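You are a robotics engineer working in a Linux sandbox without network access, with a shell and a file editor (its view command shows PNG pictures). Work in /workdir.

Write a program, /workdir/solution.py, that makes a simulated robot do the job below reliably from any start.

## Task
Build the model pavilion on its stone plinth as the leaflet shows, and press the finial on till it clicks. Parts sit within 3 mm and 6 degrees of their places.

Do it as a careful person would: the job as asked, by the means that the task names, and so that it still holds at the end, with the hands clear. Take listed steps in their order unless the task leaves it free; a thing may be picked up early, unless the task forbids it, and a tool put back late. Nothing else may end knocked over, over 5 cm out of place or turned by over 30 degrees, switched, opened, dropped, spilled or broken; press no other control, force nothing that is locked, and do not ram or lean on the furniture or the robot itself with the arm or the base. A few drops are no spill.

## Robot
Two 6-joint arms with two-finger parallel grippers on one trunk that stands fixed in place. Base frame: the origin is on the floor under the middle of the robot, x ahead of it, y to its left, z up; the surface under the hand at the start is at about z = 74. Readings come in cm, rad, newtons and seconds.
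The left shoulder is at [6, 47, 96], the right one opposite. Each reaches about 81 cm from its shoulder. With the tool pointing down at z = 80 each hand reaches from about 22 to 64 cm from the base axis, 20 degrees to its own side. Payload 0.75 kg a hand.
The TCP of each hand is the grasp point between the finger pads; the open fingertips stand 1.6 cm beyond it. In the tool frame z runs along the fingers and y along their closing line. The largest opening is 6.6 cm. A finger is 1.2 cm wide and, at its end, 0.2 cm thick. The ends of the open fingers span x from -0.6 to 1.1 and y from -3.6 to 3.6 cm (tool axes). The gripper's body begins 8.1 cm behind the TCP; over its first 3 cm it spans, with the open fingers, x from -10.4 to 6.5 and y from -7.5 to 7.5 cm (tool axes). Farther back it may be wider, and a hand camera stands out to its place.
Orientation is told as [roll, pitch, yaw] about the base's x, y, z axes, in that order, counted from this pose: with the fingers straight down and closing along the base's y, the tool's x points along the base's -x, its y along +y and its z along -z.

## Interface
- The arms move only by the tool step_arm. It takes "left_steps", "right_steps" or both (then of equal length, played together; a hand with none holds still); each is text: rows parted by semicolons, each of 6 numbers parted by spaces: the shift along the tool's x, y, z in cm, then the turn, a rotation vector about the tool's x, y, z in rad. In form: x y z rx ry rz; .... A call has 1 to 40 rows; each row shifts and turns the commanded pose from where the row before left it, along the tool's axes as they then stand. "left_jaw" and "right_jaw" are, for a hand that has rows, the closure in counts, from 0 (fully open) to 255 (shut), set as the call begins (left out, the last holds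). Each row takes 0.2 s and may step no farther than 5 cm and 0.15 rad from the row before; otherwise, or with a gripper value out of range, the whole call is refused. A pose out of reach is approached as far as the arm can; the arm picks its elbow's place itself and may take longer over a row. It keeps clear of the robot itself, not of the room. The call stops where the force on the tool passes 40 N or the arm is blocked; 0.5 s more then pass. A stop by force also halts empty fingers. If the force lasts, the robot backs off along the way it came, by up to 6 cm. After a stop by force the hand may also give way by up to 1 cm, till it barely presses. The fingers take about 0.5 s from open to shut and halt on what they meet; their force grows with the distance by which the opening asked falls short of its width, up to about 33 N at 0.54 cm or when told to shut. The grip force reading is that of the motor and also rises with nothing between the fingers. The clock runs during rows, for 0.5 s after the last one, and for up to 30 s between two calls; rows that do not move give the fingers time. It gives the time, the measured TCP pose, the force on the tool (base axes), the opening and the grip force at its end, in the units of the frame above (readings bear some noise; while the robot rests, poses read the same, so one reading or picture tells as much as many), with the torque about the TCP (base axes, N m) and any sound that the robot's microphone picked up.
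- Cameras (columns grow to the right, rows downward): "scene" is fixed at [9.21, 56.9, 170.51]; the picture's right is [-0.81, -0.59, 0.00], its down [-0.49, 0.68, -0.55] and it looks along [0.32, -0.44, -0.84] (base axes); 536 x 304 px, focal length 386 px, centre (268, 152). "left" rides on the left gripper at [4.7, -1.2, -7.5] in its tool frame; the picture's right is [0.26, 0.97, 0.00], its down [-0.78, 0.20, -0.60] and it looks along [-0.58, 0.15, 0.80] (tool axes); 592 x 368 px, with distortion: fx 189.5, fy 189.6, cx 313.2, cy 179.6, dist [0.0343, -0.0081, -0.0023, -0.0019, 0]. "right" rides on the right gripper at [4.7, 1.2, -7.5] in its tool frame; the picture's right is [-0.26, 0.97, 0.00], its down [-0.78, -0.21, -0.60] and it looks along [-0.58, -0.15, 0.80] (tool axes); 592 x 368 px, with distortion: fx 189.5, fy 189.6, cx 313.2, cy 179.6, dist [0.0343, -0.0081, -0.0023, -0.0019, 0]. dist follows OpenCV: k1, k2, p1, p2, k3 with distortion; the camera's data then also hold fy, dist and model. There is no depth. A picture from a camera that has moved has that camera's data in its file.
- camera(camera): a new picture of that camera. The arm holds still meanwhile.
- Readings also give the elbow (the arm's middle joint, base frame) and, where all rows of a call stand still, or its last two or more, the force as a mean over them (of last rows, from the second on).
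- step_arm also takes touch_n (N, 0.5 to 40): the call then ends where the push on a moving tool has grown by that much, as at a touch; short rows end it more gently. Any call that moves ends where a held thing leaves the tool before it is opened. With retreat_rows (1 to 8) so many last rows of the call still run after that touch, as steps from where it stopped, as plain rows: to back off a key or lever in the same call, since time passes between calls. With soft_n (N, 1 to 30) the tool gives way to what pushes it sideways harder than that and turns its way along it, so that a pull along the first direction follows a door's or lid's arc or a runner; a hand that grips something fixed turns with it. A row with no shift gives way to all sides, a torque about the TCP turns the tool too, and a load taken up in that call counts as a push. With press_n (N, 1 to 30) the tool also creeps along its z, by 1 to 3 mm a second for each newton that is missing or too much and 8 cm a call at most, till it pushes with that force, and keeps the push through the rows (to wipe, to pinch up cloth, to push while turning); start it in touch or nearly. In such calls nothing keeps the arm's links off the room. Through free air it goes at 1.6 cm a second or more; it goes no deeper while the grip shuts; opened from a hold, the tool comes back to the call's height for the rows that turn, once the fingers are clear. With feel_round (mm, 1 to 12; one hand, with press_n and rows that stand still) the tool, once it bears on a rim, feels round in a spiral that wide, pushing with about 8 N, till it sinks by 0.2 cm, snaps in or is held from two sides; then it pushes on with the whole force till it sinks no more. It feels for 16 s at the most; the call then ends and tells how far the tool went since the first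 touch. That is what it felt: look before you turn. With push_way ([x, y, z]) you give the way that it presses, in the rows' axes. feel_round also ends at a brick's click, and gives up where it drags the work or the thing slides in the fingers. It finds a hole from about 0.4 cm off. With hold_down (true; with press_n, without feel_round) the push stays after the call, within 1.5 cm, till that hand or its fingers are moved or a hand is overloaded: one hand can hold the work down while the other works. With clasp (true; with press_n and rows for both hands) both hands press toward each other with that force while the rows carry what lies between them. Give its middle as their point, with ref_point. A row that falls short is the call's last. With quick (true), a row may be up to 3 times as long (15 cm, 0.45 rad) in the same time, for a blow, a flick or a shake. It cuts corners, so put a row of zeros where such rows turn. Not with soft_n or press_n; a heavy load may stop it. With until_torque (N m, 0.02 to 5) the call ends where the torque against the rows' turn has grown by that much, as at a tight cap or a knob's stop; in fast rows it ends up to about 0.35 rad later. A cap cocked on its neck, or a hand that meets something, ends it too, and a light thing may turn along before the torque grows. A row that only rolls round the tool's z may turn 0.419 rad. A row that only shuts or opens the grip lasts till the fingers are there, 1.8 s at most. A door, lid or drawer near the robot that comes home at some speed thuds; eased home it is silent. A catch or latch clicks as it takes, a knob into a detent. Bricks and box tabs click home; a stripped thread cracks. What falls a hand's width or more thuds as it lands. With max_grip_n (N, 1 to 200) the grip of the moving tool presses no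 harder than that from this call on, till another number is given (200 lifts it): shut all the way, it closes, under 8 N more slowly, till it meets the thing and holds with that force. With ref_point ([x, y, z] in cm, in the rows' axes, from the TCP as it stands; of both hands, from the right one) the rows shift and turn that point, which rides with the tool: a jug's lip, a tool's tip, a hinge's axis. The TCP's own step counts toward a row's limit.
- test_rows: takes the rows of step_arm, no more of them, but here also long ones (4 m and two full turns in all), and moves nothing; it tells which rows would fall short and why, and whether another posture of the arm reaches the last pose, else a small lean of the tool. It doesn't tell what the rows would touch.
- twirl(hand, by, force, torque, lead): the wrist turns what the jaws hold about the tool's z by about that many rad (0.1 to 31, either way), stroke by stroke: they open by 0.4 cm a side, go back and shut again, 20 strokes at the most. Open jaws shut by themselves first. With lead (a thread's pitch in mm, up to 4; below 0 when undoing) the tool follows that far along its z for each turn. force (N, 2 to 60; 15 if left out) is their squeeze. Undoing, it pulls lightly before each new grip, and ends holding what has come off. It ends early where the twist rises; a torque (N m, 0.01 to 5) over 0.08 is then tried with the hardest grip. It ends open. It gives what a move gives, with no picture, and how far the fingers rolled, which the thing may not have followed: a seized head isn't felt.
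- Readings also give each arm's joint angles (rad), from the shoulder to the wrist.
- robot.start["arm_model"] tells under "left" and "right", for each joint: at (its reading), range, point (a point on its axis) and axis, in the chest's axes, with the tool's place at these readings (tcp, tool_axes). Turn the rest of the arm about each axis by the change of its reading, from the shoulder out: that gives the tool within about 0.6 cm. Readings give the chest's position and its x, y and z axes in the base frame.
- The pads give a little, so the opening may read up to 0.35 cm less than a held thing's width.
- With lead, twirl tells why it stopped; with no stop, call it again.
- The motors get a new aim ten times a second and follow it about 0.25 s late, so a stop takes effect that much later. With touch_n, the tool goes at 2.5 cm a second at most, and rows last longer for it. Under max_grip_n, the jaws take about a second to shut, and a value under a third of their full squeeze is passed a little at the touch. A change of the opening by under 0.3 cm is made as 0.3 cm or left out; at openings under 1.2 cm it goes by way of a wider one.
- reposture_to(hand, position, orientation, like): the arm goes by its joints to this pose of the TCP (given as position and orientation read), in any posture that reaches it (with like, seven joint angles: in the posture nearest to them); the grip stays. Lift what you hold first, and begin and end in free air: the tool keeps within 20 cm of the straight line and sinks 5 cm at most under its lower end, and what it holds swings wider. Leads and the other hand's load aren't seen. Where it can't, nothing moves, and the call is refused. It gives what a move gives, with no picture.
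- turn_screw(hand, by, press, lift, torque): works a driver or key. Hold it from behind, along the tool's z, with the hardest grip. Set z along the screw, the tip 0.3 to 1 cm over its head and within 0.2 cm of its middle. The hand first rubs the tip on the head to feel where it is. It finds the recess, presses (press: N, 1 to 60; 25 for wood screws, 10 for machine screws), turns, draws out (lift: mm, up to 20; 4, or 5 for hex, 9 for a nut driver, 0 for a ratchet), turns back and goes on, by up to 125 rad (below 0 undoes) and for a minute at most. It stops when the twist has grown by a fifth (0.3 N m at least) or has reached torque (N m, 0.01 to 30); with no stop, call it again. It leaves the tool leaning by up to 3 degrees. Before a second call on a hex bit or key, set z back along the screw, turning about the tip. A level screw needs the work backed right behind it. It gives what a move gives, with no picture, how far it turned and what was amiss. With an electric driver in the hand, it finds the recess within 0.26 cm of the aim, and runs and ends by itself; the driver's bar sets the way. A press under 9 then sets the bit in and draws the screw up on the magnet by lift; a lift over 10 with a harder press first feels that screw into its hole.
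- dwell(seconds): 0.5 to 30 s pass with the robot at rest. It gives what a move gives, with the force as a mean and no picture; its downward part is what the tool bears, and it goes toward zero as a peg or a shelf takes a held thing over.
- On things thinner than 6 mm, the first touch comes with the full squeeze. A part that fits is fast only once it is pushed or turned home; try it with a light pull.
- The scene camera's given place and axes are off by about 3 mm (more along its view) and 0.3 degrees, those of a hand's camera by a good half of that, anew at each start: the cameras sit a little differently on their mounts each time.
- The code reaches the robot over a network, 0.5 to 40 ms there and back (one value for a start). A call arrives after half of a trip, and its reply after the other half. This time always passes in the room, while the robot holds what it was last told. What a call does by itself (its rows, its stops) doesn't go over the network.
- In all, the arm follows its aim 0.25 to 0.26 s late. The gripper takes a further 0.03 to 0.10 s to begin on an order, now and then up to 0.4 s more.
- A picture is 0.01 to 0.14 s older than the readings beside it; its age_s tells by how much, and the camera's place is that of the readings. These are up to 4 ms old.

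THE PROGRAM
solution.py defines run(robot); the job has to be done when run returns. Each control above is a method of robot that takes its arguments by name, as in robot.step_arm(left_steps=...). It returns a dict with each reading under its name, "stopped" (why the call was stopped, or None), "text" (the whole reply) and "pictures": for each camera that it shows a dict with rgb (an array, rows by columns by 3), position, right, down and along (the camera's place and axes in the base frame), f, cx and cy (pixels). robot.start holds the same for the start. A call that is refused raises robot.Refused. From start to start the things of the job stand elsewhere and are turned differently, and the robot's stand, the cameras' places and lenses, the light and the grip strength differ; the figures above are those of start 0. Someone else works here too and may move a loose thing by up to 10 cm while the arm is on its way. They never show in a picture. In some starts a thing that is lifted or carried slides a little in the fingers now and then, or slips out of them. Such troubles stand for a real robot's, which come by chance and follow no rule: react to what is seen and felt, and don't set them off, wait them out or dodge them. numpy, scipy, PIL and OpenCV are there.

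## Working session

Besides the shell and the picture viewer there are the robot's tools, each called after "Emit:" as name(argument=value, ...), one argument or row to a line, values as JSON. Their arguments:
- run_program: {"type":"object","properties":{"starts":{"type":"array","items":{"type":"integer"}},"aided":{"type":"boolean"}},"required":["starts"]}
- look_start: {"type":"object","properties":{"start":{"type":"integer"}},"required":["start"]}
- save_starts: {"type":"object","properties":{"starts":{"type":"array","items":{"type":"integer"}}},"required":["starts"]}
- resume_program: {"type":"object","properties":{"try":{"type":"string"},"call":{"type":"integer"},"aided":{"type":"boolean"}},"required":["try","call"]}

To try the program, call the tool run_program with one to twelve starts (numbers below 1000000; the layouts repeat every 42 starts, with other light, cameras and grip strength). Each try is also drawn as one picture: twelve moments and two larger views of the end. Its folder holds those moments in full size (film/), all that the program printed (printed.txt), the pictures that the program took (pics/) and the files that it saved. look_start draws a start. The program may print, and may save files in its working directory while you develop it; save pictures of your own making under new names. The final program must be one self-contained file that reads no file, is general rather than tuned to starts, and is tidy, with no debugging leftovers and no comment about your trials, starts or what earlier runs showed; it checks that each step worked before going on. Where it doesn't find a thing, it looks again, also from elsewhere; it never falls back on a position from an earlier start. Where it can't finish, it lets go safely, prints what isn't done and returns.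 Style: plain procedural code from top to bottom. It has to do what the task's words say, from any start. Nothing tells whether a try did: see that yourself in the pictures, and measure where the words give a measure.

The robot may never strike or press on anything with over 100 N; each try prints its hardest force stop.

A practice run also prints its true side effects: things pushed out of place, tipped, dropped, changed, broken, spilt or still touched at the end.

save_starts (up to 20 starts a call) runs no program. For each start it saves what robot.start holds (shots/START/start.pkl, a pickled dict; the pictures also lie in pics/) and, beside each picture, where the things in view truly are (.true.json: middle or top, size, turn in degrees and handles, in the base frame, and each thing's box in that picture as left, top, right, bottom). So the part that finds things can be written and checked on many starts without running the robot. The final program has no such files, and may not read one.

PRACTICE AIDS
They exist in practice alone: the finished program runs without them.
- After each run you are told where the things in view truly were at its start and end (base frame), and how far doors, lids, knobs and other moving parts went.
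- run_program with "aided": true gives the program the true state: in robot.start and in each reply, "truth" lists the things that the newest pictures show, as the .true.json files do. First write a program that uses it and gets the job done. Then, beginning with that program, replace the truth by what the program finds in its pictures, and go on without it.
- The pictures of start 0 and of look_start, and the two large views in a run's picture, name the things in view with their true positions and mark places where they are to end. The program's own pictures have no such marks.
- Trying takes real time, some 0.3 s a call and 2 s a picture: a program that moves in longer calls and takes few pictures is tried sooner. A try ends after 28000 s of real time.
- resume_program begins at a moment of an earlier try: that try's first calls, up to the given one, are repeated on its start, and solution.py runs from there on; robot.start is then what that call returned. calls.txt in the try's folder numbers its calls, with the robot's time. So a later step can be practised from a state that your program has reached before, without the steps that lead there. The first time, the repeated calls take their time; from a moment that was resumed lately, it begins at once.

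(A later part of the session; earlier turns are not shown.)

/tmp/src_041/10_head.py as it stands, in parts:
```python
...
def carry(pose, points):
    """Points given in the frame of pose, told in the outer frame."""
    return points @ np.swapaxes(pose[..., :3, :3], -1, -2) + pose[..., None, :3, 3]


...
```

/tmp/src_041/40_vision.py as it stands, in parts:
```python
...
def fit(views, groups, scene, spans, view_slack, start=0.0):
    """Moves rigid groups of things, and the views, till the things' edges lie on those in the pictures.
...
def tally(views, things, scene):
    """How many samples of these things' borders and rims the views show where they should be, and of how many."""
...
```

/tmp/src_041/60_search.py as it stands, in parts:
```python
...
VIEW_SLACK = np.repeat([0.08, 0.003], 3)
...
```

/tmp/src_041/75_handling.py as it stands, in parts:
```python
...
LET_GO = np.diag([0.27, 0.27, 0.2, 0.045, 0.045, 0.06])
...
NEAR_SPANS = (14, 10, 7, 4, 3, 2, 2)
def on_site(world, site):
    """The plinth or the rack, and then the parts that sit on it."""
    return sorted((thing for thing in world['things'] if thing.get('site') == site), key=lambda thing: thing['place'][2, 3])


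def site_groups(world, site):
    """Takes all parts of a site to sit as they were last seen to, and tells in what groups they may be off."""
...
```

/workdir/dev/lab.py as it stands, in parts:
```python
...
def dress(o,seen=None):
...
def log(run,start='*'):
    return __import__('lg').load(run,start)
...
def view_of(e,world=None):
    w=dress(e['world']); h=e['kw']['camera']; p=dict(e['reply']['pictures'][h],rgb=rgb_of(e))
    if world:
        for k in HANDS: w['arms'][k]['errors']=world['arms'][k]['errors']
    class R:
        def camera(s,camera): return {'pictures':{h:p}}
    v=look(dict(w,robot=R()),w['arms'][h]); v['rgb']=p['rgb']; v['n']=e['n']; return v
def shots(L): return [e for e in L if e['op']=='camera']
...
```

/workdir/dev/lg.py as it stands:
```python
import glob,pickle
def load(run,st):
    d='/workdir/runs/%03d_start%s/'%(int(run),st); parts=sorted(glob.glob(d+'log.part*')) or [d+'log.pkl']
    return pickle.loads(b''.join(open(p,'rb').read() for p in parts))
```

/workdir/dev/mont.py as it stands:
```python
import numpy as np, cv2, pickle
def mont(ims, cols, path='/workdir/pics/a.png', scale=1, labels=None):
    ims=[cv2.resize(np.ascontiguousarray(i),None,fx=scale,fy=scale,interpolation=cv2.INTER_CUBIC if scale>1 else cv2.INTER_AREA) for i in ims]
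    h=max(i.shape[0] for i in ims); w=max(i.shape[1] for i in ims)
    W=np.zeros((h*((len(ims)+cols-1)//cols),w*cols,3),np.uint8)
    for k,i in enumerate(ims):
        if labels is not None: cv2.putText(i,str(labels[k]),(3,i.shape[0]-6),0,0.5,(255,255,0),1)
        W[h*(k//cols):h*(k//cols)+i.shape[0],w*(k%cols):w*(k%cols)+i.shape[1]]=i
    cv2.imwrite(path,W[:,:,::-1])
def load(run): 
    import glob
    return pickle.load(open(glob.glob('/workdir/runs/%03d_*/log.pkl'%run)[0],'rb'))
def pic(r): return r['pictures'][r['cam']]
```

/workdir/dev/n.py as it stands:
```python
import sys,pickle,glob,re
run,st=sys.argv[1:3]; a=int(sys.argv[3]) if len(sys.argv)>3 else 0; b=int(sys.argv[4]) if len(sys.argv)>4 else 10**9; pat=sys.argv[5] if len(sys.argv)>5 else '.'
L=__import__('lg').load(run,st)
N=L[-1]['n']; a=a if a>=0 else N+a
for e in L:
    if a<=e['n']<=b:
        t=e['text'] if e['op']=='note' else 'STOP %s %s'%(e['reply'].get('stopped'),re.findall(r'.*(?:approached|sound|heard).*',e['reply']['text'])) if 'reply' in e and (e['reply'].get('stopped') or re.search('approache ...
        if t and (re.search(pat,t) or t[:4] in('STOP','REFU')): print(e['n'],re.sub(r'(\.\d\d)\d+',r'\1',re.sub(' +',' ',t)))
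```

```bash
cd /workdir; cat src/75_handling.py
```

```text
# ---------------------------------------------------------------- measuring from close by

IN_HAND = np.diag([0.4, 0.15, 0.4, 0.035, 0.1, 0.035])
BY_KNOB = np.diag([0.4, 0.15, 0.4, 0.13, 0.13, 0.13])
LYING = np.diag([0.5, 0.5, 0.04, 0.015, 0.015, 0.075])
SEATED = np.diag([0.05, 0.05, 0.02, 0.006, 0.006, 0.01])
LET_GO = np.diag([0.27, 0.27, 0.2, 0.045, 0.045, 0.06])
SWAYING = np.diag([0.15, 0.15, 0.02, 0, 0, 0.015])
NEAR_SPANS = (14, 10, 7, 4, 3, 2, 2)


def on_site(world, site):
    """The plinth or the rack, and then the parts that sit on it."""
    return sorted((thing for thing in world['things'] if thing.get('site') == site), key=lambda thing: thing['place'][2, 3])


def site_groups(world, site):
    """Takes all parts of a site to sit as they were last seen to, and tells in what groups they may be off."""
    base, *parts = on_site(world, site)
    for part in parts:
        part['pose'] = base['pose'] @ part.get('seen', part['place'])
    aloft = [part for part in parts if part['place'][2, 3] > 10]
    return [([base] + parts, 0.25 * ON_TABLE)] + [(aloft, SWAYING)] * bool(aloft) + [([part], SEATED) for part in parts]


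def in_hand(arm):
    """A held part as a group: it may slide and turn between the pads."""
    tool, part = tool_pose(arm), arm['held']
    slack = np.kron(np.eye(2), tool[:3, :3]) @ (BY_KNOB if part['kind'] == 'finial' else IN_HAND)
    return [part], slack_at(slack, part['pose'][:3, 3] - carry(tool, PAD[None])[0])


def measure(world, arms, groups, view_slack):
    """Fits things to new views, and the arms' poses with them.

    The first group is sought both far from and near to where it is expected, and what still agrees badly
    from random starts. Tells how well that group agrees with all views, and the others with each view.
    """
    for arm in arms:
        arm['drift'] = np.eye(4)
        if arm['held']:
            arm['held']['pose'] = tool_pose(arm) @ arm['grip']
    views, scene = [look(world, arm) for arm in arms], world['things']
    part, *others = members_of(groups)
    movers, sought = views + [part] + others, np.r_[0, -len(views):0]
    first = [mover['pose'] for mover in movers]
    start, trials = np.zeros((len(groups) + len(views), 6)), []
    for count in range(14):
        steps, _ = fit(views, groups, scene, NEAR_SPANS[3 * (count % 2):], view_slack, start.ravel())
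        good, total = np.transpose([tally([view], others, scene) for view in views])
        shares = np.r_[agreement(views, part, scene), (good + 5) / (total + 5)]
        merit = shares.sum() - 0.08 * length(steps[sought]).sum() - 0.05 * (count > 1)
        note('   trial', count, shares, length(steps[sought]), merit) if count > 1 else 0
        trials.append((merit, shares, steps, [mover['pose'] for mover in movers]))
        _, shares, steps, poses = max(trials, key=lambda trial: trial[0])
        done = count == 13 or (count > 0 and shares.min() > 0.7 - 0.035 * count)
        for mover, pose in zip(movers, poses if done else first):
            mover['pose'] = pose
        if done:
            break
        start, doubted = steps.copy(), sought[shares < 0.65] if count else [0]
        start[doubted] = world['random'].normal(0, 0.5 * np.sqrt(count), (len(doubted), 6))
    for arm, view, pose in zip(arms, views, first):
        arm['drift'] = view['pose'] @ inverse(pose)
        if arm['held']:
            arm['grip'] = inverse(tool_pose(arm)) @ arm['held']['pose']
    return shares


def still_there(world, arm, groups):
    """Measures the first thing of these groups; where it does not show it is lost, unless a search has just confirmed it.

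    More is asked of a beam, half of which still agrees when it has been moved along itself.
    """
    thing = members_of(groups)[0]
    expected, confirmed = thing['pose'], thing.pop('confirmed', False)
    if measure(world, [arm], groups, 2 * VIEW_SLACK)[0] >= (0.6 if thing['kind'] == 'beam' else 0.35):
        return True
    thing['pose'], arm['drift'] = expected, np.eye(4)
    if not confirmed:
        lose(world, thing)
    return confirmed


def grip_unchanged(world, arm):
    """Measures how a part lies in the hand; tells whether that is much as it was thought to."""
    before = arm['grip']
    if measure(world, [arm], [in_hand(arm)], 0 * VIEW_SLACK)[0] < 0.5:
        arm['grip'], arm['held']['pose'] = before, tool_pose(arm) @ before
    note('  grip', difference(arm['grip'], before) * [10, 10, 10, 1000, 1000, 1000])
    return length(difference(inverse(arm['grip']), inverse(before)) * [1, 1, 1, 4, 4, 4]) < 1


# ---------------------------------------------------------------- handling

def come_up(world, arm, tool, opening=None):
    """Brings a tool that is backed off from a pose up to it, ever more exactly; tells whether it got there."""
    return (glide(world, arm, tool @ shift(-4 * Z), 0.6, opening) and glide(world, arm, tool @ shift(-2 * Z), 0.3)
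            and glide(world, arm, tool, 0.17))


def close_on(world, arm, part, grasp):
    """Comes up to a part and grips it; backs off if the fingers are blocked or do not find it as wide as it should be."""
    width, opening = width_in(part['kind'], grasp), opening_for(part['kind'], grasp)
    if come_up(world, arm, part['pose'] @ grasp, opening):
        play(world, arm, [], 5, 0)
        if abs(arm['width'] + PAD_GIVE - width) < (0.11 if part['kind'] == 'beam' else 0.38):
            arm.update(held=part, grip=inverse(tool_pose(arm)) @ part['pose'], tried=np.zeros(3))
            arm['grip'][1, 3] = inverse(grasp)[1, 3]
            return True
    let_go(world, arm, opening)
    return False


def back_off(world, arm, tool):
    glide(world, arm, shift(0.2 * Z) @ tool @ shift(-2 * Z), 1)
    glide(world, arm, shift(0.3 * Z) @ tool @ BACKED_OFF, 1)


def let_go(world, arm, opening):
    """Opens the fingers this wide, or wider where there is room, and backs off."""
    tool, spare = tool_pose(arm), np.array([0, 0.7, 1.4])
    room = hand_room(tool, np.minimum(opening + spare, WIDE_OPEN), surroundings(world, arm), 0.6)
    arm['held'] = None
    play(world, arm, [], 3, opening + spare[(room + 0.05 * spare).argmax()])
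    back_off(world, arm, tool)


def reach_for(world, arm, part, grasp):
    """Brings a hand near its grasp and measures the part from there; tells whether it lies much as it was thought to."""
    expected = part['pose']
    if not travel(world, arm, joints_for(arm, expected @ grasp @ BACKED_OFF), WIDE_OPEN):
        return False
    if not still_there(world, arm, [([part], SEATED)] + site_groups(world, 'rack') if 'site' in part else [([part], LYING)]):
        return False
    return length(difference(part['pose'] @ grasp, expected @ grasp) * [1, 1, 1, 8, 8, 8]) < 2


def pick_up(world, plan):
    """Looks at a part from close by, grips it and lifts it."""
    arm, part, grasp = plan['arm'], plan['part'], plan['grasp']
    if not reach_for(world, arm, part, grasp):
        return False
    if not close_on(world, arm, part, grasp):
        if 'site' not in part:
            lose(world, part)
        return False
    part.pop('site', None)
    tool = tool_pose(arm)
    return glide(world, arm, shift(0.6 * Z) @ tool, 1) and glide(world, arm, shift(3 * Z) @ tool, 1)


def hand_over(world, giver, costs):
    """Passes a part to the other hand in the air; costs are those of the grasps that hand may take."""
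    taker, part = other_arm(world, giver), giver['held']
    kind, things = part['kind'], [ROOM] + without(world['things'], part)
    order = costs.ravel().argsort()[:12]
    grasps = (symmetries(kind)[:, None] @ grasps_of(kind)).reshape(-1, 4, 4)[order]
    places = world['random'].uniform([world['front'] + 6, -15, 86], [48, 15, 102], (8000, 3))
    poses = shift(places) @ random_turns(len(places), world['random'])
    ease = hold_costs(giver, kind, poses, inverse(giver['grip']), things)
    ease += 0.03 * (poses[:, 2, 3] - 90) + 0.05 * np.maximum(world['front'] + 14 - poses[:, 0, 3], 0)
    poses, ease = poses[ease.argsort()[:400]], np.sort(ease)[:400]
    totals = (ease[:, None] + hold_costs(taker, kind, poses[:, None], grasps, things) + costs.ravel()[order]
              + ramp(-arm_room(giver, joints_for(giver, poses @ inverse(giver['grip'])), things), -5, -2)[:, None])
    where, which = np.unravel_index(totals.argmin(), totals.shape)
    if np.isinf(totals.min()) or not travel(world, giver, joints_for(giver, poses[where] @ inverse(giver['grip']))):
        return False
    if not (grip_unchanged(world, giver)
            and travel(world, taker, joints_for(taker, part['pose'] @ grasps[which] @ BACKED_OFF), WIDE_OPEN)):
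        return False
    if measure(world, [giver, taker], [in_hand(giver)], [0 * VIEW_SLACK, 3 * VIEW_SLACK])[0] < 0.35:
        return False
    if not close_on(world, taker, part, grasps[which]):
        return False
    let_go(world, giver, giver['width'] + 1.7)
    return True


def put_down(world, arm, pose):
    """Sets a held part on the table."""
    part = arm['held']
    if not (travel(world, arm, joints_for(arm, shift(3 * Z) @ pose @ inverse(arm['grip']))) and grip_unchanged(world, arm)):
        return False
    for height in 0.7, -0.1:
        glide(world, arm, shift(height * Z) @ pose @ inverse(arm['grip']), 0.3)
    let_go(world, arm, arm['width'] + 1.7)
    part['pose'] = pose
    return True


def set_aside(world, arm):
    """Lays a held part on a free part of the table, however it can rest there, to be looked at afresh."""
    part = arm['held']
    kind, things = part['kind'], [ROOM] + without(world['things'], part)
    turns = spin(X, QUARTER * np.arange(4)) if kind == 'beam' else RESTING[kind]
    stops = (stops_for(world, kind, turns, things)[:, None] @ symmetries(kind)).reshape(-1, 4, 4)
    for rise in shift(np.outer([0, 0, 0.5, 1, 2, 3, 5, 8], Z)):
        costs = hold_costs(arm, kind, rise @ stops, inverse(arm['grip']), things, GRACE)
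        costs += world['random'].uniform(0, 0.5, len(stops))
        if np.isfinite(costs.min()) and put_down(world, arm, rise @ stops[costs.argmin()]):
            lose(world, part)
            break
```

```bash
cd /workdir/dev; cat > hs.py <<'E'
import sys,glob,re,collections
import lg
H=collections.defaultdict(list); I=collections.defaultdict(list)
for run in sys.argv[1:]:
  for d in sorted(glob.glob('/workdir/runs/%s_start*'%run)):
    st=d.split('start')[-1]
    try: L=lg.load(run,st)
    except Exception as e: continue
    last=None
    for e in L:
        if e['op']!='note': continue
        t=e['text']
        m=re.match(r'\s*height (\S+)',t)
        if m: last=float(m.group(1))
        m=re.match(r'fill\[\d+\] (.*)@ -> True',t)
        if m and last is not None: H[m.group(1)].append((round(last,2),run,st,e['n']))
        m=re.match(r'\s*inspect (\D+) (\d\S*) \[(.*)\]',t)
        if m: I[m.group(1)].append((round(float(m.group(2)),2),run,st,e['n'],[round(float(x),1) for x in m.group(3).split()]))
import numpy as np
for k,v in H.items():
    v.sort(); print(k,len(v),np.percentile([x[0] for x in v],[5,50,90,97]).round(2),v[-5:])
for k,v in I.items():
    v=[x for x in v if x[1:3] not in (('041','86'),)]
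    v.sort(); print(k,len(v),np.percentile([x[0] for x in v],[1,5,50]).round(2),[x[:4] for x in v[:5]])
E
python3 hs.py 034 035 036 037 041; python3 n.py 041 86 0 5000 'inspect railing|look_over'
```

```text
table 55 [-0.03  0.01  0.02  0.03] [(0.03, '034', '22', 107), (0.03, '035', '39', 108), (0.03, '036', '49', 123), (0.03, '041', '100', 175), (0.04, '034', '23', 107)]
railing 165 [-0.03  0.01  0.05  0.08] [(0.08, '041', '94', 297), (0.1, '036', '48', 227), (0.11, '036', '44', 404), (0.14, '034', '27', 168), (0.29, '041', '86', 332)]
column 220 [-0.04 -0.    0.03  0.05] [(0.06, '036', '46', 549), (0.07, '041', '94', 384), (0.1, '035', '39', 458), (0.18, '036', '42', 475), (0.24, '034', '29', 601)]
beam 216 [-0.01  0.02  0.04  0.05] [(0.05, '041', '115', 710), (0.07, '034', '29', 1026), (0.07, '035', '15', 627), (0.07, '037', '61', 820), (0.08, '041', '100', 857)]
large roof 52 [-0.18  0.02  0.1   0.15] [(0.1, '041', '104', 927), (0.13, '034', '28', 949), (0.14, '035', '39', 970), (0.16, '041', '110', 1149), (0.17, '036', '45', 1088)]
lantern 52 [-0.05 -0.02  0.03  0.03] [(0.03, '036', '48', 930), (0.03, '037', '79', 1233), (0.03, '041', '97', 1150), (0.04, '041', '102', 1109), (0.06, '034', '24', 1223)]
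small roof 54 [-0.04  0.02  0.09  0.16] [(0.1, '036', '42', 957), (0.14, '037', '58', 1473), (0.16, '036', '54', 1088), (0.17, '036', '44', 1214), (0.27, '037', '58', 1700)]
finial 52 [0.1  0.22 0.28 0.3 ] [(0.29, '036', '54', 1144), (0.29, '041', '102', 1330), (0.3, '035', '33', 1031), (0.31, '037', '58', 1776), (0.34, '036', '43', 1120)]
column 480 [0.76 0.83 0.92] [(0.59, '037', '58', 1497), (0.71, '037', '58', 1725), (0.71, '037', '58', 1800), (0.74, '037', '58', 1800), (0.75, '037', '52', 1270)]
railing 360 [0.5 0.6 0.8] [(0.3, '037', '58', 1497), (0.33, '041', '100', 881), (0.43, '037', '52', 1363), (0.48, '041', '104', 952), (0.52, '037', '61', 1053)]
table 120 [0.41 0.51 0.75] [(0.36, '037', '63', 1234), (0.41, '037', '63', 1142), (0.41, '041', '102', 1133), (0.47, '037', '58', 1376), (0.5, '037', '58', 1800)]
beam 392 [0.17 0.23 0.59] [(0.14, '037', '58', 1497), (0.15, '041', '103', 1148), (0.16, '037', '58', 1497), (0.17, '037', '59', 994), (0.17, '037', '79', 1191)]
large roof 78 [0.43 0.58 0.73] [(0.29, '037', '58', 1284), (0.47, '037', '58', 1376), (0.55, '041', '105', 1440), (0.57, '037', '58', 1800), (0.58, '037', '79', 1396)]
lantern 59 [0.29 0.38 0.65] [(0.28, '037', '58', 1376), (0.29, '037', '58', 1284), (0.35, '041', '97', 1352), (0.38, '041', '105', 1440), (0.4, '041', '115', 1204)]
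small roof 40 [0.3  0.5  0.75] [(0.3, '037', '58', 1497), (0.31, '037', '58', 1376), (0.51, '037', '58', 1725), (0.67, '037', '63', 1142), (0.68, '041', '103', 1347)]
finial 19 [0.38 0.55 0.74] [(0.33, '037', '58', 1800), (0.58, '041', '110', 1386), (0.64, '041', '102', 1355), (0.69, '041', '94', 1492), (0.7, '041', '97', 1352)]
95 STOP stopped in row 2 (left hand): the force on the tool passed its limit at 40 N (the readings are from after the stop); the commanded pose is now the measured one []
608  inspect railing 0.54 [-1.02 0.45 0.70]
608  inspect railing 0.78 [ 0.46 -0.43 -0.17]
608  inspect railing 0.7 [ 0.09 -0.22 -0.17]
608 look_over[579] -> [0] 1.6s
983  inspect railing 0.43 [-0.52 -0.30 1.09]
983  inspect railing 0.71 [ 0.06 0.29 -0.39]
983  inspect railing 0.83 [-0.28 0.21 -0.13]
983 look_over[958] -> [0] 1.9s
1046  inspect railing 0.58 [-0.43 -0.46 1.69]
1046  inspect railing 0.64 [-0.01 0.17 -0.40]
1046  inspect railing 0.61 [-0.16 -0.00 -0.19]
1046 look_over[1023] -> [0] 2.2s
1122  inspect railing 0.62 [-0.4 -0.94 2.18]
1122  inspect railing 0.72 [-0.13 0.34 -0.40]
1122  inspect railing 0.82 [-0.47 0.03 -0.26 ]
1122 look_over[1096] -> [0] 2.4s
1194  inspect railing 0.62 [-0.04 -0.52 2.48]
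1194  inspect railing 0.93 [-0.01 0.37 -0.42]
1194  inspect railing 0.84 [-0.39 0.06 -0.19]
1194 look_over[1171] -> [0] 2.2s
1240 STOP None ['heard: snap']
1270  inspect railing 0.63 [ 0.01 -0.81 2.45]
1270  inspect railing 1. [-0.03 0.42 -0.41]
1270  inspect railing 0.75 [-0.13 0.01 -0.17]
1270 look_over[1246] -> [0] 2.1s
```

```bash
cd /workdir/dev; cat > lo.py <<'E'
exec(open('lab.py').read())
import re
def lookovers(L):
    for e in L:
        if e['op']=='note':
            m=re.match(r'look_over\[(\d+)\]',e['text'])
            if m:
                S=[s for s in shots(L) if int(m.group(1))<s['n']<=e['n']]
                if S:
                    w=dress(pickle.loads(pickle.dumps(S[-1]['world'])))
                    yield e['n'],w,[view_of(s) for s in S]
if __name__=='__main__':
  note=lambda *a:None
  for a in sys.argv[1:]:
    run,st=a.split(':')
    for n,w,V in lookovers(log(run,st)):
        base,*parts=on_site(w,'plinth')
        fit(V, site_groups(w,'plinth'), w['things'], NEAR_SPANS[2:], 4*VIEW_SLACK)
        out=[]
        for p in parts:
            p0=p['pose']; g,c=tally(V,[p],w['things'])
            fit(V,[([p],LET_GO)],w['things'],NEAR_SPANS[1:],np.zeros(6))
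            g2,c2=tally(V,[p],w['things'])
            pts=p['shape']['points']; d=(carry(p['pose'],pts)-carry(base['pose']@p['place'],pts))[:,2]
            out.append('%s %.2f>%.2f %.1f/%.1f'%(p['kind'][:3],(g+10)/(c+10),(g2+10)/(c2+10),10*d.mean(),10*abs(d).max()))
            p['pose']=p0
        print(a,n,len(V),' | '.join(out))
E
time python3 lo.py 041:86 041:85
```

```text
041:86 608 6 col 0.80>0.80 -0.3/0.3 | col 0.89>0.88 0.1/0.2 | col 0.86>0.86 -0.1/0.1 | col 0.83>0.83 -0.3/0.3 | rai 0.54>0.68 3.4/7.4 | rai 0.78>0.81 0.0/0.3 | rai 0.70>0.69 -0.2/0.4 | tab 0.87>0.85 0.1/0.4
041:86 983 6 col 0.99>0.99 -0.2/0.3 | col 0.87>0.86 0.1/0.1 | col 0.86>0.86 -0.1/0.1 | col 0.93>0.93 -0.2/0.2 | rai 0.44>0.66 4.2/8.3 | rai 0.71>0.70 -0.7/1.3 | rai 0.83>0.80 -1.2/2.4 | tab 0.87>0.86 0.1/0.4 | bea 0.90>0.90 0.1/0.2 | bea 0.90>0.89 -0.2/0.7 | bea 0.74>0.75 -0.2/0.4 | bea 0.84>0.83 0.0/0.2
041:86 1046 6 col 0.86>0.86 -0.2/0.2 | col 0.89>0.88 0.1/0.1 | col 0.93>0.93 -0.1/0.1 | col 0.98>0.98 -0.2/0.2 | rai 0.58>0.67 3.6/7.6 | rai 0.64>0.65 0.2/1.8 | rai 0.61>0.94 -0.9/1.8 | tab 0.86>0.85 -0.1/0.4 | bea 0.24>0.26 -0.0/0.6 | bea 1.00>1.00 -0.7/1.3 | lar 0.87>0.87 -0.4/0.9 | bea 0.54>0.60 -0.2/0.9 | bea 0.73>0.74 -0.4/1.0
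041:86 1122 6 col 0.94>0.99 -0.3/0.6 | col 0.88>0.88 0.1/0.1 | col 0.88>0.87 -0.1/0.1 | col 0.98>0.99 -0.2/0.4 | rai 0.62>0.61 2.9/4.6 | rai 0.72>0.70 -0.2/0.9 | rai 0.83>0.83 -0.3/0.4 | tab 0.78>0.79 -0.2/0.7 | bea 0.61>0.61 -0.4/0.6 | bea 0.78>0.78 -0.7/1.0 | lar 0.85>0.84 -0.9/1.2 | bea 0.58>0.51 -0.5/0.9 | bea 0.45>0.50 -0.5/0.6 | lan 0.81>0.81 -0.3/0.4
041:86 1194 6 col 0.98>0.98 -0.2/0.3 | col 0.95>0.95 0.1/0.1 | col 0.93>0.93 -0.1/0.1 | col 0.94>0.94 -0.2/0.3 | rai 0.62>0.49 4.9/5.3 | rai 0.94>0.88 -0.2/2.0 | rai 0.85>0.85 -0.2/0.3 | tab 0.71>0.59 4.3/8.0 | bea 0.47>0.45 -0.7/1.1 | bea 0.49>0.47 -1.2/1.5 | lar 0.69>0.69 -1.1/1.6 | bea 0.18>0.22 -1.1/1.1 | bea 1.00>1.00 -0.8/1.0 | lan 0.51>0.55 -1.5/1.6 | sma 0.70>0.69 -0.2/0.3
041:86 1270 6 col 1.00>1.00 -0.2/0.2 | col 1.00>1.00 0.1/0.2 | col 0.94>0.92 -0.1/0.1 | col 0.92>0.92 -0.2/0.2 | rai 0.64>0.69 5.1/5.3 | rai 1.00>1.00 0.4/1.7 | rai 0.76>0.75 0.1/0.5 | tab 0.70>0.64 1.1/1.7 | bea 0.62>0.62 -0.6/0.8 | bea 1.00>1.00 -0.9/1.0 | lar 0.67>0.68 -0.9/1.2 | bea 0.65>0.68 -0.9/1.0 | bea 1.00>1.00 -0.7/0.9 | lan 0.57>0.73 -0.8/1.2 | sma 0.78>0.77 -0.1/0.3 | fin 0.50>0.52 0.3/0.8
041:85 566 6 col 0.91>0.90 -0.3/0.3 | col 0.86>0.86 -0.1/0.1 | col 0.86>0.87 -0.3/0.3 | col 0.94>0.94 -0.2/0.2 | rai 0.75>0.73 -0.2/0.3 | rai 0.82>0.83 -0.0/0.0 | rai 0.84>0.84 -0.0/0.2 | tab 0.89>0.89 0.3/0.5
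041:85 895 6 col 0.85>0.85 -0.2/0.3 | col 0.91>0.91 -0.1/0.1 | col 0.95>0.93 -0.2/0.2 | col 0.88>0.86 -0.1/0.2 | rai 0.65>0.65 -0.2/0.4 | rai 0.79>0.79 0.0/0.3 | rai 0.78>0.77 -0.1/0.1 | tab 0.77>0.55 5.3/9.4 | bea 0.83>0.83 0.0/0.1 | bea 0.83>0.83 0.0/0.2 | bea 0.76>0.76 0.0/0.1 | bea 0.72>0.72 -0.0/0.1
041:85 964 6 col 0.90>0.92 -0.2/0.3 | col 0.97>0.98 -0.1/0.1 | col 0.93>0.93 -0.2/0.3 | col 0.92>0.95 -0.1/0.3 | rai 0.76>0.76 -0.0/0.2 | rai 0.84>0.84 -0.0/0.2 | rai 0.62>0.61 -0.0/0.3 | tab 0.75>0.75 0.1/0.5 | bea 0.29>0.28 -0.4/0.6 | bea 0.45>0.47 -0.7/1.0 | lar 0.83>0.83 -0.3/0.3 | bea 0.33>0.32 -0.2/0.5 | bea 0.38>0.37 -0.3/0.8
041:85 1042 6 col 0.94>0.94 -0.2/0.3 | col 0.93>0.93 -0.1/0.1 | col 0.92>0.92 -0.2/0.3 | col 0.96>0.94 -0.2/0.5 | rai 0.85>0.82 -0.2/0.9 | rai 0.85>0.85 -0.1/0.2 | rai 0.65>0.63 1.2/2.1 | tab 0.81>0.80 0.1/0.4 | bea 0.22>0.22 -0.4/0.5 | bea 1.00>1.00 -0.4/0.8 | lar 0.84>0.84 -0.7/1.0 | bea 0.52>0.53 -0.4/0.8 | bea 0.51>0.55 -0.5/1.8 | lan 0.88>0.87 -0.4/0.7
041:85 1125 6 col 0.93>0.94 -0.2/0.3 | col 0.93>0.93 -0.1/0.1 | col 1.00>1.00 -0.2/0.3 | col 0.93>0.93 -0.1/0.1 | rai 0.57>0.56 -0.1/0.4 | rai 0.82>0.83 0.1/0.5 | rai 0.78>0.86 1.1/1.8 | tab 0.76>0.78 0.3/0.9 | bea 1.00>1.00 -0.5/0.6 | bea 1.00>1.00 -0.6/0.9 | lar 0.72>0.71 -0.7/1.2 | bea 0.53>0.50 -0.6/0.7 | bea 0.33>0.33 -0.6/0.7 | lan 0.54>0.58 -0.9/1.0 | sma 0.79>0.80 0.1/0.2
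041:85 1210 6 col 0.96>0.96 -0.2/0.3 | col 0.94>0.94 -0.1/0.1 | col 1.00>1.00 -0.2/0.3 | col 0.96>0.99 -0.1/0.2 | rai 0.68>0.75 -0.7/1.7 | rai 0.74>0.81 0.6/1.5 | rai 0.95>0.95 -0.2/0.4 | tab 0.62>0.60 0.0/0.2 | bea 0.83>0.83 -0.5/0.6 | bea 1.00>1.00 -0.6/0.9 | lar 0.71>0.70 -0.7/1.0 | bea 0.70>0.76 -0.7/1.3 | bea 0.45>0.45 -0.6/0.7 | lan 0.63>0.45 -0.2/0.4 | sma 0.83>0.83 -0.3/0.3 | fin 0.82>0.85 0.4/0.7
real	0m44.754s
user	0m44.300s
sys	0m0.327s
```

```bash
cd /workdir/dev; python3 n.py 041 100 765 1000 'height|inspect|look_over|nudge|seek|reopen|find_in|check|measure' | cut -c1-170
```

```text
765 measure[763] -> [0.86 0.68 0.85] 0.9s
765 check[763] beam@[53.5 -5.2 86.6] beam@ -> None 0.9s
765 nudge[744] beam@[53.5 -5.2 86.6] beam@ -> True 4.7s
765  height 0.00 [ 0.67 0.11 0.05 0.95 -12.26 -1.09]
765 nudge[765] beam@[58.2 30. 75.4] beam@ -> False 0.0s
770 measure[769] -> [0.99 1. ] 0.1s
779 measure[778] -> [0.93 1. ] 0.1s
787 measure[785] -> [0.82 0.72 0.81] 1.1s
790 measure[788] -> [0.72 0.84 0.81] 1.0s
802 measure[800] -> [0.87 0.77 0.78] 1.0s
821 measure[819] -> [0.83 0.87 0.81] 1.0s
835 measure[833] -> [0.74 0.65 0.49] 3.7s
840 measure[838] -> [0.92 0.71 0.82] 1.0s
840 check[838] beam@[42.2 -7.1 87.2] beam@ -> None 1.0s
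840  height 0.92 [ -1.64 1.26 5.89 -80.40 162.13 4.77]
848 measure[846] -> [0.88 0.79 0.65] 1.8s
848  height 0.7 [ -2.54 -0.85 6.15 -34.00 145.67 -3.67]
851  nudge [-2.75 -0.8 0.8 ] [0. 1. 0.] 1.45
857 measure[855] -> [0.88 0.66 0.74] 1.8s
857 check[855] beam@[42.2 -7.2 86.7] beam@ -> None 1.8s
857 nudge[840] beam@[42.2 -7.2 86.7] beam@ -> True 6.3s
857  height 0.07 [ 0.11 -0.16 0.67 -5.08 26.27 2. ]
881  inspect column 0.88 [0.29 0.00 0.07]
881  inspect column 0.97 [-0.45 -0.17 0.01]
881  inspect column 0.8 [-0.35 -0.91 -0.24]
881  inspect column 0.87 [ 0.12 -0.42 -0.30]
881  inspect railing 0.76 [ 0.13 -0.20 -0.25]
881  inspect railing 0.76 [-1.00 -1.17 -0.25]
881  inspect railing 0.33 [-1.39 -1.14 0.55]
881  inspect table 0.74 [ 0.54 -0.23 -0.29]
881  inspect beam 0.76 [ 0.43 -5.10 -0.29]
881  inspect beam 0.41 [-1.25 -8.58 1.65]
881  inspect beam 0.26 [-0.69 -5.60 1.79 ]
881  inspect beam 0.88 [-0.31 -5.35 0.96]
881 look_over[857] -> [4] 1.9s
904 find_in[904] [6] beam@[ 48.3 -12. 85.2] [18] 18 -> (beam@[ 48.6 -11.8 85.1] 0.77) 1.8s
927 find_in[927] [8] beam@[ 48.6 -11.8 85.1] [18] 12 -> (beam@[ 48.6 -11.7 85.2] 0.83) 2.1s
927 seek[881] beam@[ 48.6 -11.7 85.2] -> True 4.7s
927 reopen[881] beam@[ 48.6 -11.7 85.2] -> None 4.7s
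950 find_in[950] [6] beam@[47.1 -1.4 85.4] [18] 18 -> (beam@[47.1 -0.9 87.2] 0.71) 4.1s
974 find_in[974] [8] beam@[47.1 -0.9 87.2] [18] 12 -> (beam@[47.2 -1. 87.2] 0.76) 1.8s
974 seek[927] beam@[47.2 -1. 87.2] -> True 6.8s
974 reopen[927] beam@[47.2 -1. 87.2] -> None 6.8s
999 find_in[999] [6] beam@[53.1 -6. 86.8] [18] 18 -> (beam@[53.3 -5.8 87.2] 0.86) 1.7s
```

```bash
cd /workdir/dev; cat tr.py; python3 tr.py 041 100 560 1000 beam | awk 'NR%3==1' | tail -50 | cut -c1-200
```

```text
"""tr.py run start a b name: true places of a thing at the pictures"""
import sys,lg
L=lg.load(int(sys.argv[1]),sys.argv[2]); a,b=map(int,sys.argv[3:5]); last=None
for e in L:
    if e['op']=='camera' and a<=e['n']<=b:
        v=[(t['centre'],t['yaw'],t['tilt']) for t in e['reply'].get('truth',[]) if any(sys.argv[5] in str(x) for x in t.values() if isinstance(x,str))]
        if v: print(e['n'],v if v!=last else '=',end='; '); last=v
print()
686 [([48.1, -0.4, 85.9], 6.0, 0), ([49.1, -11.4, 85.9], -174.0, 0), ([35.4, 12.8, 85.5], -124.0, 169), ([58.9, 29.8, 74.7], -77.0, 180)]; 689 =; 690 =; 703 [([48.1, -0.4, 85.9], 6.0, 0), ([49.1, -11.
```

```bash
cd /workdir/dev; python3 - <<'E'
exec(open('lab.py').read())
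L=log('041','100'); print([e['n'] for e in shots(L) if 750<e['n']<1000])
E
```

```text
[751, 752, 764, 765, 770, 779, 786, 787, 789, 790, 801, 802, 820, 821, 834, 835, 839, 840, 847, 848, 856, 857, 862, 865, 868, 874, 878, 881, 886, 889, 892, 897, 900, 904, 909, 912, 915, 920, 923, 927, 932, 936, 939, 944, 947, 950, 955, 959, 962, 967, 970, 974, 979, 982, 986, 991, 995, 999]
```

```bash
cd /workdir/dev; python3 tr.py 041 100 830 1000 beam | tr ';' '\n' | grep -v '=' | cut -c1-200;  python3 tr.py 041 100 830 1000 column | tr ';' '\n' | grep -v '=' | cut -c1-200; python3 show.py 041:100 beam big zoom raw 856 857 862 868 878 881
```

```text
834 [([48.0, -1.2, 86.7], 5.0, 16), ([49.0, -12.1, 85.9], -174.0, 3), ([54.0, -6.1, 86.8], -84.0, 170), ([42.7, -7.3, 86.9], -85.0, 177)]
 835 [([48.0, -1.2, 86.7], 5.0, 16), ([49.0, -12.1, 85.9], -174.0, 3), ([54.0, -6.1, 86.8], -84.0, 170), ([42.6, -7.3, 86.9], -85.0, 177)]
 839 [([47.9, -1.1, 86.5], 6.0, 8), ([49.2, -12.0, 85.9], -174.0, 3), ([54.0, -6.0, 86.6], -83.0, 172), ([42.7, -7.2, 86.6], -83.0, 172)]
 856 [([47.8, -1.1, 86.5], 6.0, 9), ([49.2, -11.9, 85.9], -174.0, 3), ([53.9, -5.9, 86.6], -82.0, 172), ([43.0, -7.1, 86.0], -83.0, 179)]
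 
834 [([53.5, 0.1, 80.7], -9.0, 0), ([54.5, -11.2, 80.8], -71.0, 4), ([43.6, -12.3, 80.8], -26.0, 4), ([42.6, -1.3, 80.8], 128.0, 3)]
 835 [([53.5, 0.1, 80.7], -9.0, 0), ([54.5, -11.2, 80.8], -70.0, 4), ([43.6, -12.3, 80.8], -26.0, 4), ([42.6, -1.3, 80.8], 128.0, 3)]
 839 [([53.5, 0.1, 80.7], -9.0, 0), ([54.6, -11.1, 80.8], -70.0, 3), ([43.7, -12.2, 80.8], -26.0, 3), ([42.5, -1.3, 80.8], 127.0, 4)]
 856 [([53.4, 0.1, 80.7], -9.0, 0), ([54.6, -11.1, 80.8], -70.0, 3), ([43.6, -12.2, 80.8], -26.0, 3), ([42.4, -1.3, 80.8], 128.0, 3)]
 
```

View /workdir/pics/a.png

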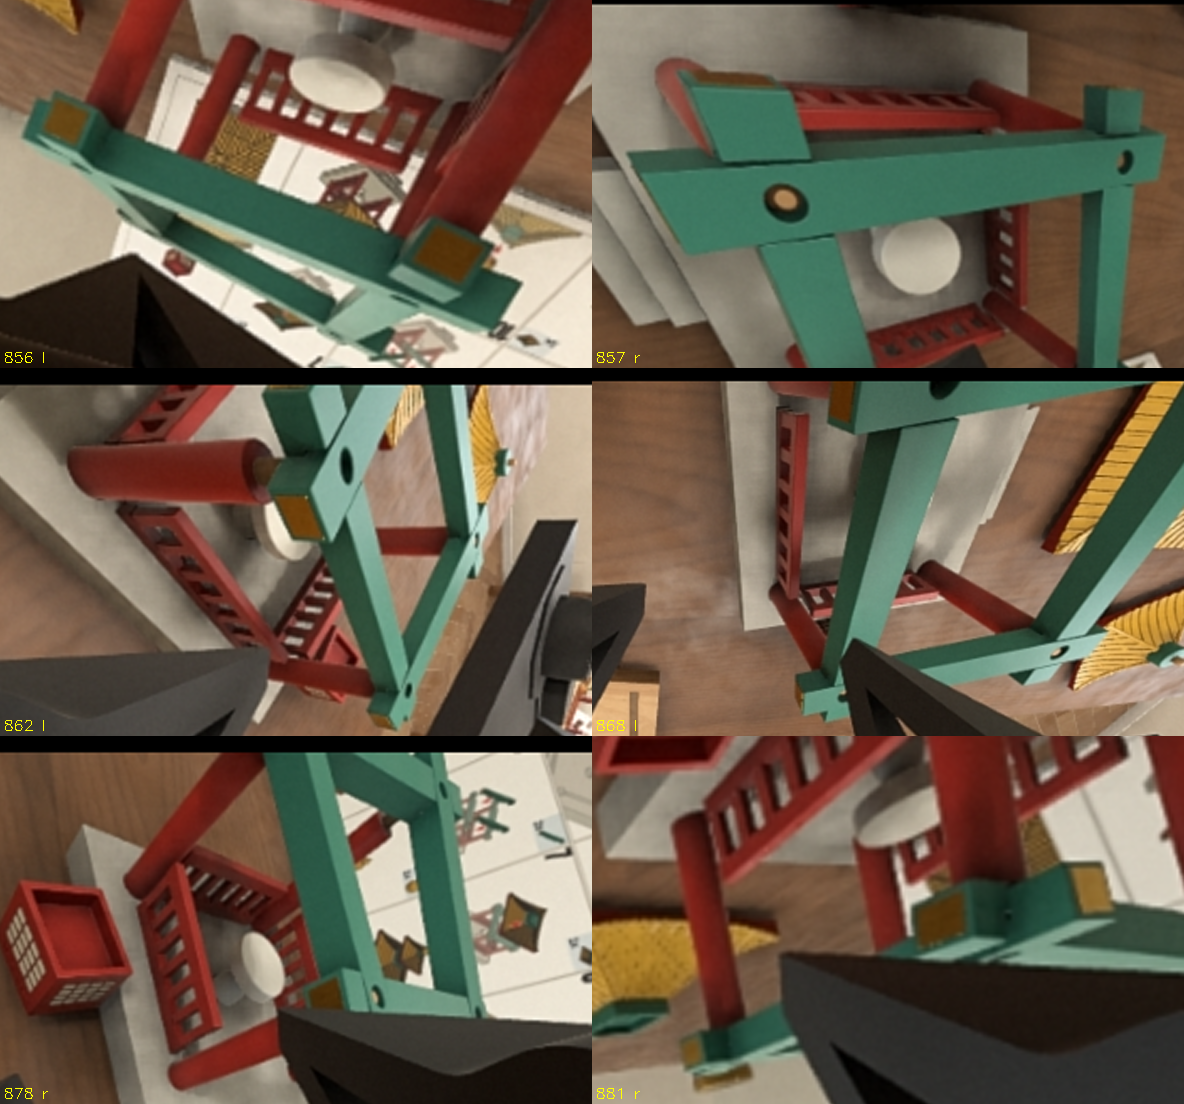

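```bash
cd /workdir/dev; python3 n.py 041 100 779 840 'insert|lower|lay_in|line_up|glide|STOP|grip' | cut -c1-150; python3 tr.py 041 100 779 836 beam | tr ';' '\n' | grep -v '=' | cut -c1-200; python3 - <<'E'
import lg,numpy as np
L=lg.load('041','100')
for e in L:
    if e['op']=='step_arm' and 800<=e['n']<=836:
        h='left' if 'left_steps' in e['kw'] else 'right'; r=e['reply']
        print(e['n'],h,r[h+'_position'],r[h+'_orientation'],r[h+'_ft_force'])
E
```

```text
779  grip [ -0.95 0.88 2.87 -21.90 -25.99 17.14]
780 glide[779] left 0.90 -> True 0.0s
783 glide[780] left 0.30 -> True 0.0s
787  insert 2 False 5.5 [ -5.87 -17.44 -20.28 -23.19 28.33 -6.64]
788 glide[787] left 0.30 -> True 0.0s
788 line_up[787] left beam@ -> True 0.0s
790  insert 2 False 5.5 [ 1.77 -0.85 -15.66 -15.00 0.04 1.18 ]
791  lower [ 1.77 -0.85 -15.66 -15.00 0.04 1.18 ] False 0
792  lower [ 0.67 -1.10 -14.76 -14.51 5.11 3.55] True 0
793  lower [ 0.42 -1.08 -14.07 -14.51 7.10 1.49] True 0
794  lower [ 0.00 -1.10 -12.88 -16.34 6.98 3.75] True 0
795  lower [ -0.24 -1.08 -9.77 -17.34 11.92 2.25] True 0
796  lower [ -0.02 -0.89 -9.17 -19.05 11.85 3.36] True 0
797  lower [ 0.46 -0.78 -7.16 -17.25 9.82 0.48] True 0
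798  lower [ 0.53 -0.91 -5.56 -17.38 9.78 2.62] True 0
799  lower [ 0.44 0.89 -5.41 -17.52 8.80 4.63 ] True 1
800 lower[790] left [0.04 0.12 0.02] 0.70 0.34 [0. 0.] -> None 0.0s
802  insert 1 True -5.5 [ 0.07 1.90 -7.91 -5.60 2.89 8.87]
803  lower [ 0.07 1.90 -7.91 -5.60 2.89 8.87] False 0
804  lower [-1.78 0.55 -7.04 -8.6 11.89 14.28] False 0
805  lower [ -0.50 0.94 -10.10 -4.09 10.16 11.28 ] True 0.
806  lower [ 0.71 0.86 -9.37 -3.96 5.08 11.52] False 0
807  lower [-0.51 -0.62 -8.31 -8.39 11.98 14.10] False 0
808  lower [ 2.69 1.49 -15.49 -1.22 -1.68 14.57] False 0.
809  lower [ 0.49 -1.00 -12.77 -11.76 12.08 20.82] True 0
810  lower [ -0.51 1.34 -12.90 -14.15 9.89 15.57 ] True 1
811  lower [ 0.42 2.37 -13.46 -11.46 4.94 14.06] True 2
812  lower [ -0.12 1.20 -10.27 -11.54 8.87 12.17] True 0
813  lower [ -0.53 0.64 -6.64 -11.57 9.73 9.47] True 0
814  lower [ 0.54 1.22 -7.19 -6.43 4.89 9.33 ] True 1
815  lower [ 0.94 1.14 -6.33 -7.98 0.71 8.71] False 0
816  lower [ -0.57 -0.82 -6.25 -12.62 9.69 15.13] True 0.
817  lower [ 0.47 0.19 -6.6 -9.72 -0.40 10.96] True 1.
818  lower [ 0.58 0.28 -6.59 -9.72 -0.39 10.94] True 2.
819 lower[802] left [0.04 0.15 0.04] 0.70 0.06 -> None 0.1s
819 lay_in[802] left beam@ [-5.5 0. 1.4] [0.04 0.15 0.04] -> None 0.1s
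821  insert 1 True 5.5 [-0.61 1.50 -6.96 -7.15 0.98 -6.16]
822  lower [-0.61 1.50 -6.96 -7.15 0.98 -6.16] True 0
823  lower [ 0.35 0.13 -6.81 -4.59 0.09 -4.79] True 1
824  lower [ 0.21 -0.04 -6.60 -2.75 -1.89 -8.78] True 2
825  lower [-0.09 -0.60 -6.17 -1.07 -8.00 -7.47] True 0
826  lower [ 1.52 -1.6 -5.47 1.08 -15.04 -12.34] True 0
827  lower [ 2.23 -2.44 -4.21 3.47 -27.29 -6.3 ] True 0
828  lower [ 2.75 -1.74 -4.05 8.97 -30.13 -3.18 ] True 1
829  lower [ 3.72 -2.05 -3.25 7.43 -37.37 -1.71] True 0
830  lower [ 4.20 -2.19 -2.67 10.71 -44.45 -1.66] True 0
831  lower [ 4.32 -1.83 -2.67 12.12 -44.42 1.18] True 1
832  lower [ 4.59 -1.76 -2.56 12.27 -46.44 -0.76] True 2
833 lower[821] left [0.04 0.15 0.04] 0.70 0.06 -> None 0.1s
833 lay_in[821] left beam@ [5.5 0. 1.4] [0.04 0.15 0.04] -> None 0.1s
835 insert[785] left beam@ -> True 7.9s
837 glide[836] left -> True 0.0s
838 glide[837] left -> True 0.0s
779 [([48.0, -0.4, 85.9], 6.0, 0), ([49.1, -11.4, 85.9], -174.0, 0), ([54.1, -5.3, 85.9], -84.0, 180), ([40.8, -6.6, 92.5], -84.0, 176)]
 786 [([48.0, -0.4, 85.9], 6.0, 0), ([49.1, -11.4, 85.9], -174.0, 0), ([54.1, -5.3, 85.9], -84.0, 180), ([40.8, -6.1, 88.8], -84.0, 178)]
 789 [([48.0, -0.4, 85.9], 6.0, 0), ([49.1, -11.4, 85.9], -174.0, 0), ([54.1, -5.3, 85.9], -84.0, 180), ([42.5, -6.6, 88.4], -84.0, 177)]
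 801 [([48.0, -0.4, 85.9], 6.0, 0), ([49.1, -11.4, 85.9], -174.0, 0), ([54.1, -5.3, 85.9], -84.0, 180), ([42.8, -6.5, 87.1], -84.0, 177)]
 820 [([48.1, -0.6, 85.9], 6.0, 4), ([49.1, -11.5, 85.9], -175.0, 1), ([54.1, -5.5, 85.9], -85.0, 180), ([42.8, -6.6, 87.0], -84.0, 176)]
 834 [([48.0, -1.2, 86.7], 5.0, 16), ([49.0, -12.1, 85.9], -174.0, 3), ([54.0, -6.1, 86.8], -84.0, 170), ([42.7, -7.3, 86.9], -85.0, 177)]
 835 [([48.0, -1.2, 86.7], 5.0, 16), ([49.0, -12.1, 85.9], -174.0, 3), ([54.0, -6.1, 86.8], -84.0, 170), ([42.6, -7.3, 86.9], -85.0, 177)]
 
800 left [42.76, -6.51, 89.09] [-0.03, -0.611, -1.41] [4.8, -6.2, 0.1]
803 left [42.64, -6.36, 89.05] [-0.033, -0.602, -1.414] [-3.8, 3.5, -2.1]
804 left [42.66, -6.48, 89.35] [-0.028, -0.604, -1.414] [-4.3, 4.8, -2.4]
805 left [42.67, -6.59, 89.25] [-0.028, -0.609, -1.414] [5.8, -6.6, 0.8]
806 left [42.53, -6.5, 89.18] [-0.033, -0.602, -1.414] [-0.7, 0.6, -2.3]
807 left [42.76, -6.76, 89.83] [-0.025, -0.616, -1.419] [-8.2, 9.2, -0.7]
808 left [42.54, -6.6, 89.63] [-0.037, -0.602, -1.419] [-8.1, 9.9, -0.8]
809 left [42.74, -6.47, 89.63] [-0.04, -0.604, -1.412] [-2.7, 2.5, 2.0]
810 left [42.84, -6.54, 89.66] [-0.037, -0.609, -1.412] [-1.8, 2.2, 2.2]
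811 left [42.71, -6.51, 89.36] [-0.037, -0.605, -1.41] [7.0, -9.3, 2.7]
812 left [42.64, -6.48, 89.0] [-0.037, -0.604, -1.407] [7.4, -8.3, 2.0]
813 left [42.7, -6.57, 89.03] [-0.031, -0.609, -1.41] [2.6, -1.3, 2.8]
814 left [42.7, -6.6, 88.92] [-0.033, -0.613, -1.408] [4.7, -6.2, 3.8]
815 left [42.53, -6.49, 88.96] [-0.038, -0.604, -1.412] [-3.5, 4.2, 0.8]
816 left [42.62, -6.56, 88.94] [-0.035, -0.614, -1.409] [7.3, -8.1, 4.6]
817 left [42.63, -6.57, 88.94] [-0.035, -0.614, -1.409] [3.7, -3.1, 4.4]
818 left [42.63, -6.57, 88.94] [-0.034, -0.614, -1.41] [-1.7, 1.1, 4.1]
819 left [42.72, -6.64, 88.96] [-0.028, -0.618, -1.412] [7.2, -8.1, 1.9]
822 left [42.58, -6.75, 88.95] [-0.025, -0.619, -1.415] [8.2, -8.4, 1.2]
823 left [42.58, -6.73, 88.94] [-0.023, -0.621, -1.412] [7.9, -9.4, 3.4]
824 left [42.52, -6.69, 88.93] [-0.021, -0.627, -1.414] [6.7, -8.1, 4.5]
825 left [42.46, -6.84, 88.9] [-0.019, -0.634, -1.41] [6.1, -7.9, 4.7]
826 left [42.36, -6.89, 88.84] [-0.016, -0.646, -1.417] [4.7, -7.3, 7.7]
827 left [42.41, -6.93, 88.84] [-0.009, -0.649, -1.424] [-0.9, -1.8, 8.5]
828 left [42.39, -7.01, 88.8] [-0.011, -0.656, -1.424] [4.4, -6.3, 10.5]
829 left [42.38, -7.04, 88.78] [-0.007, -0.663, -1.426] [4.7, -7.1, 11.0]
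830 left [42.4, -7.05, 88.78] [-0.005, -0.663, -1.43] [-2.1, 0.2, 11.2]
831 left [42.42, -7.07, 88.78] [-0.005, -0.665, -1.428] [-1.7, 1.1, 11.2]
832 left [42.61, -7.18, 88.78] [-0.004, -0.668, -1.43] [-5.0, 4.0, 11.7]
833 left [42.61, -7.17, 88.89] [0.0, -0.667, -1.431] [7.1, -7.9, 2.4]
836 left [42.57, -7.07, 88.79] [0.0, -0.663, -1.431] [4.5, -4.6, -0.3]
```

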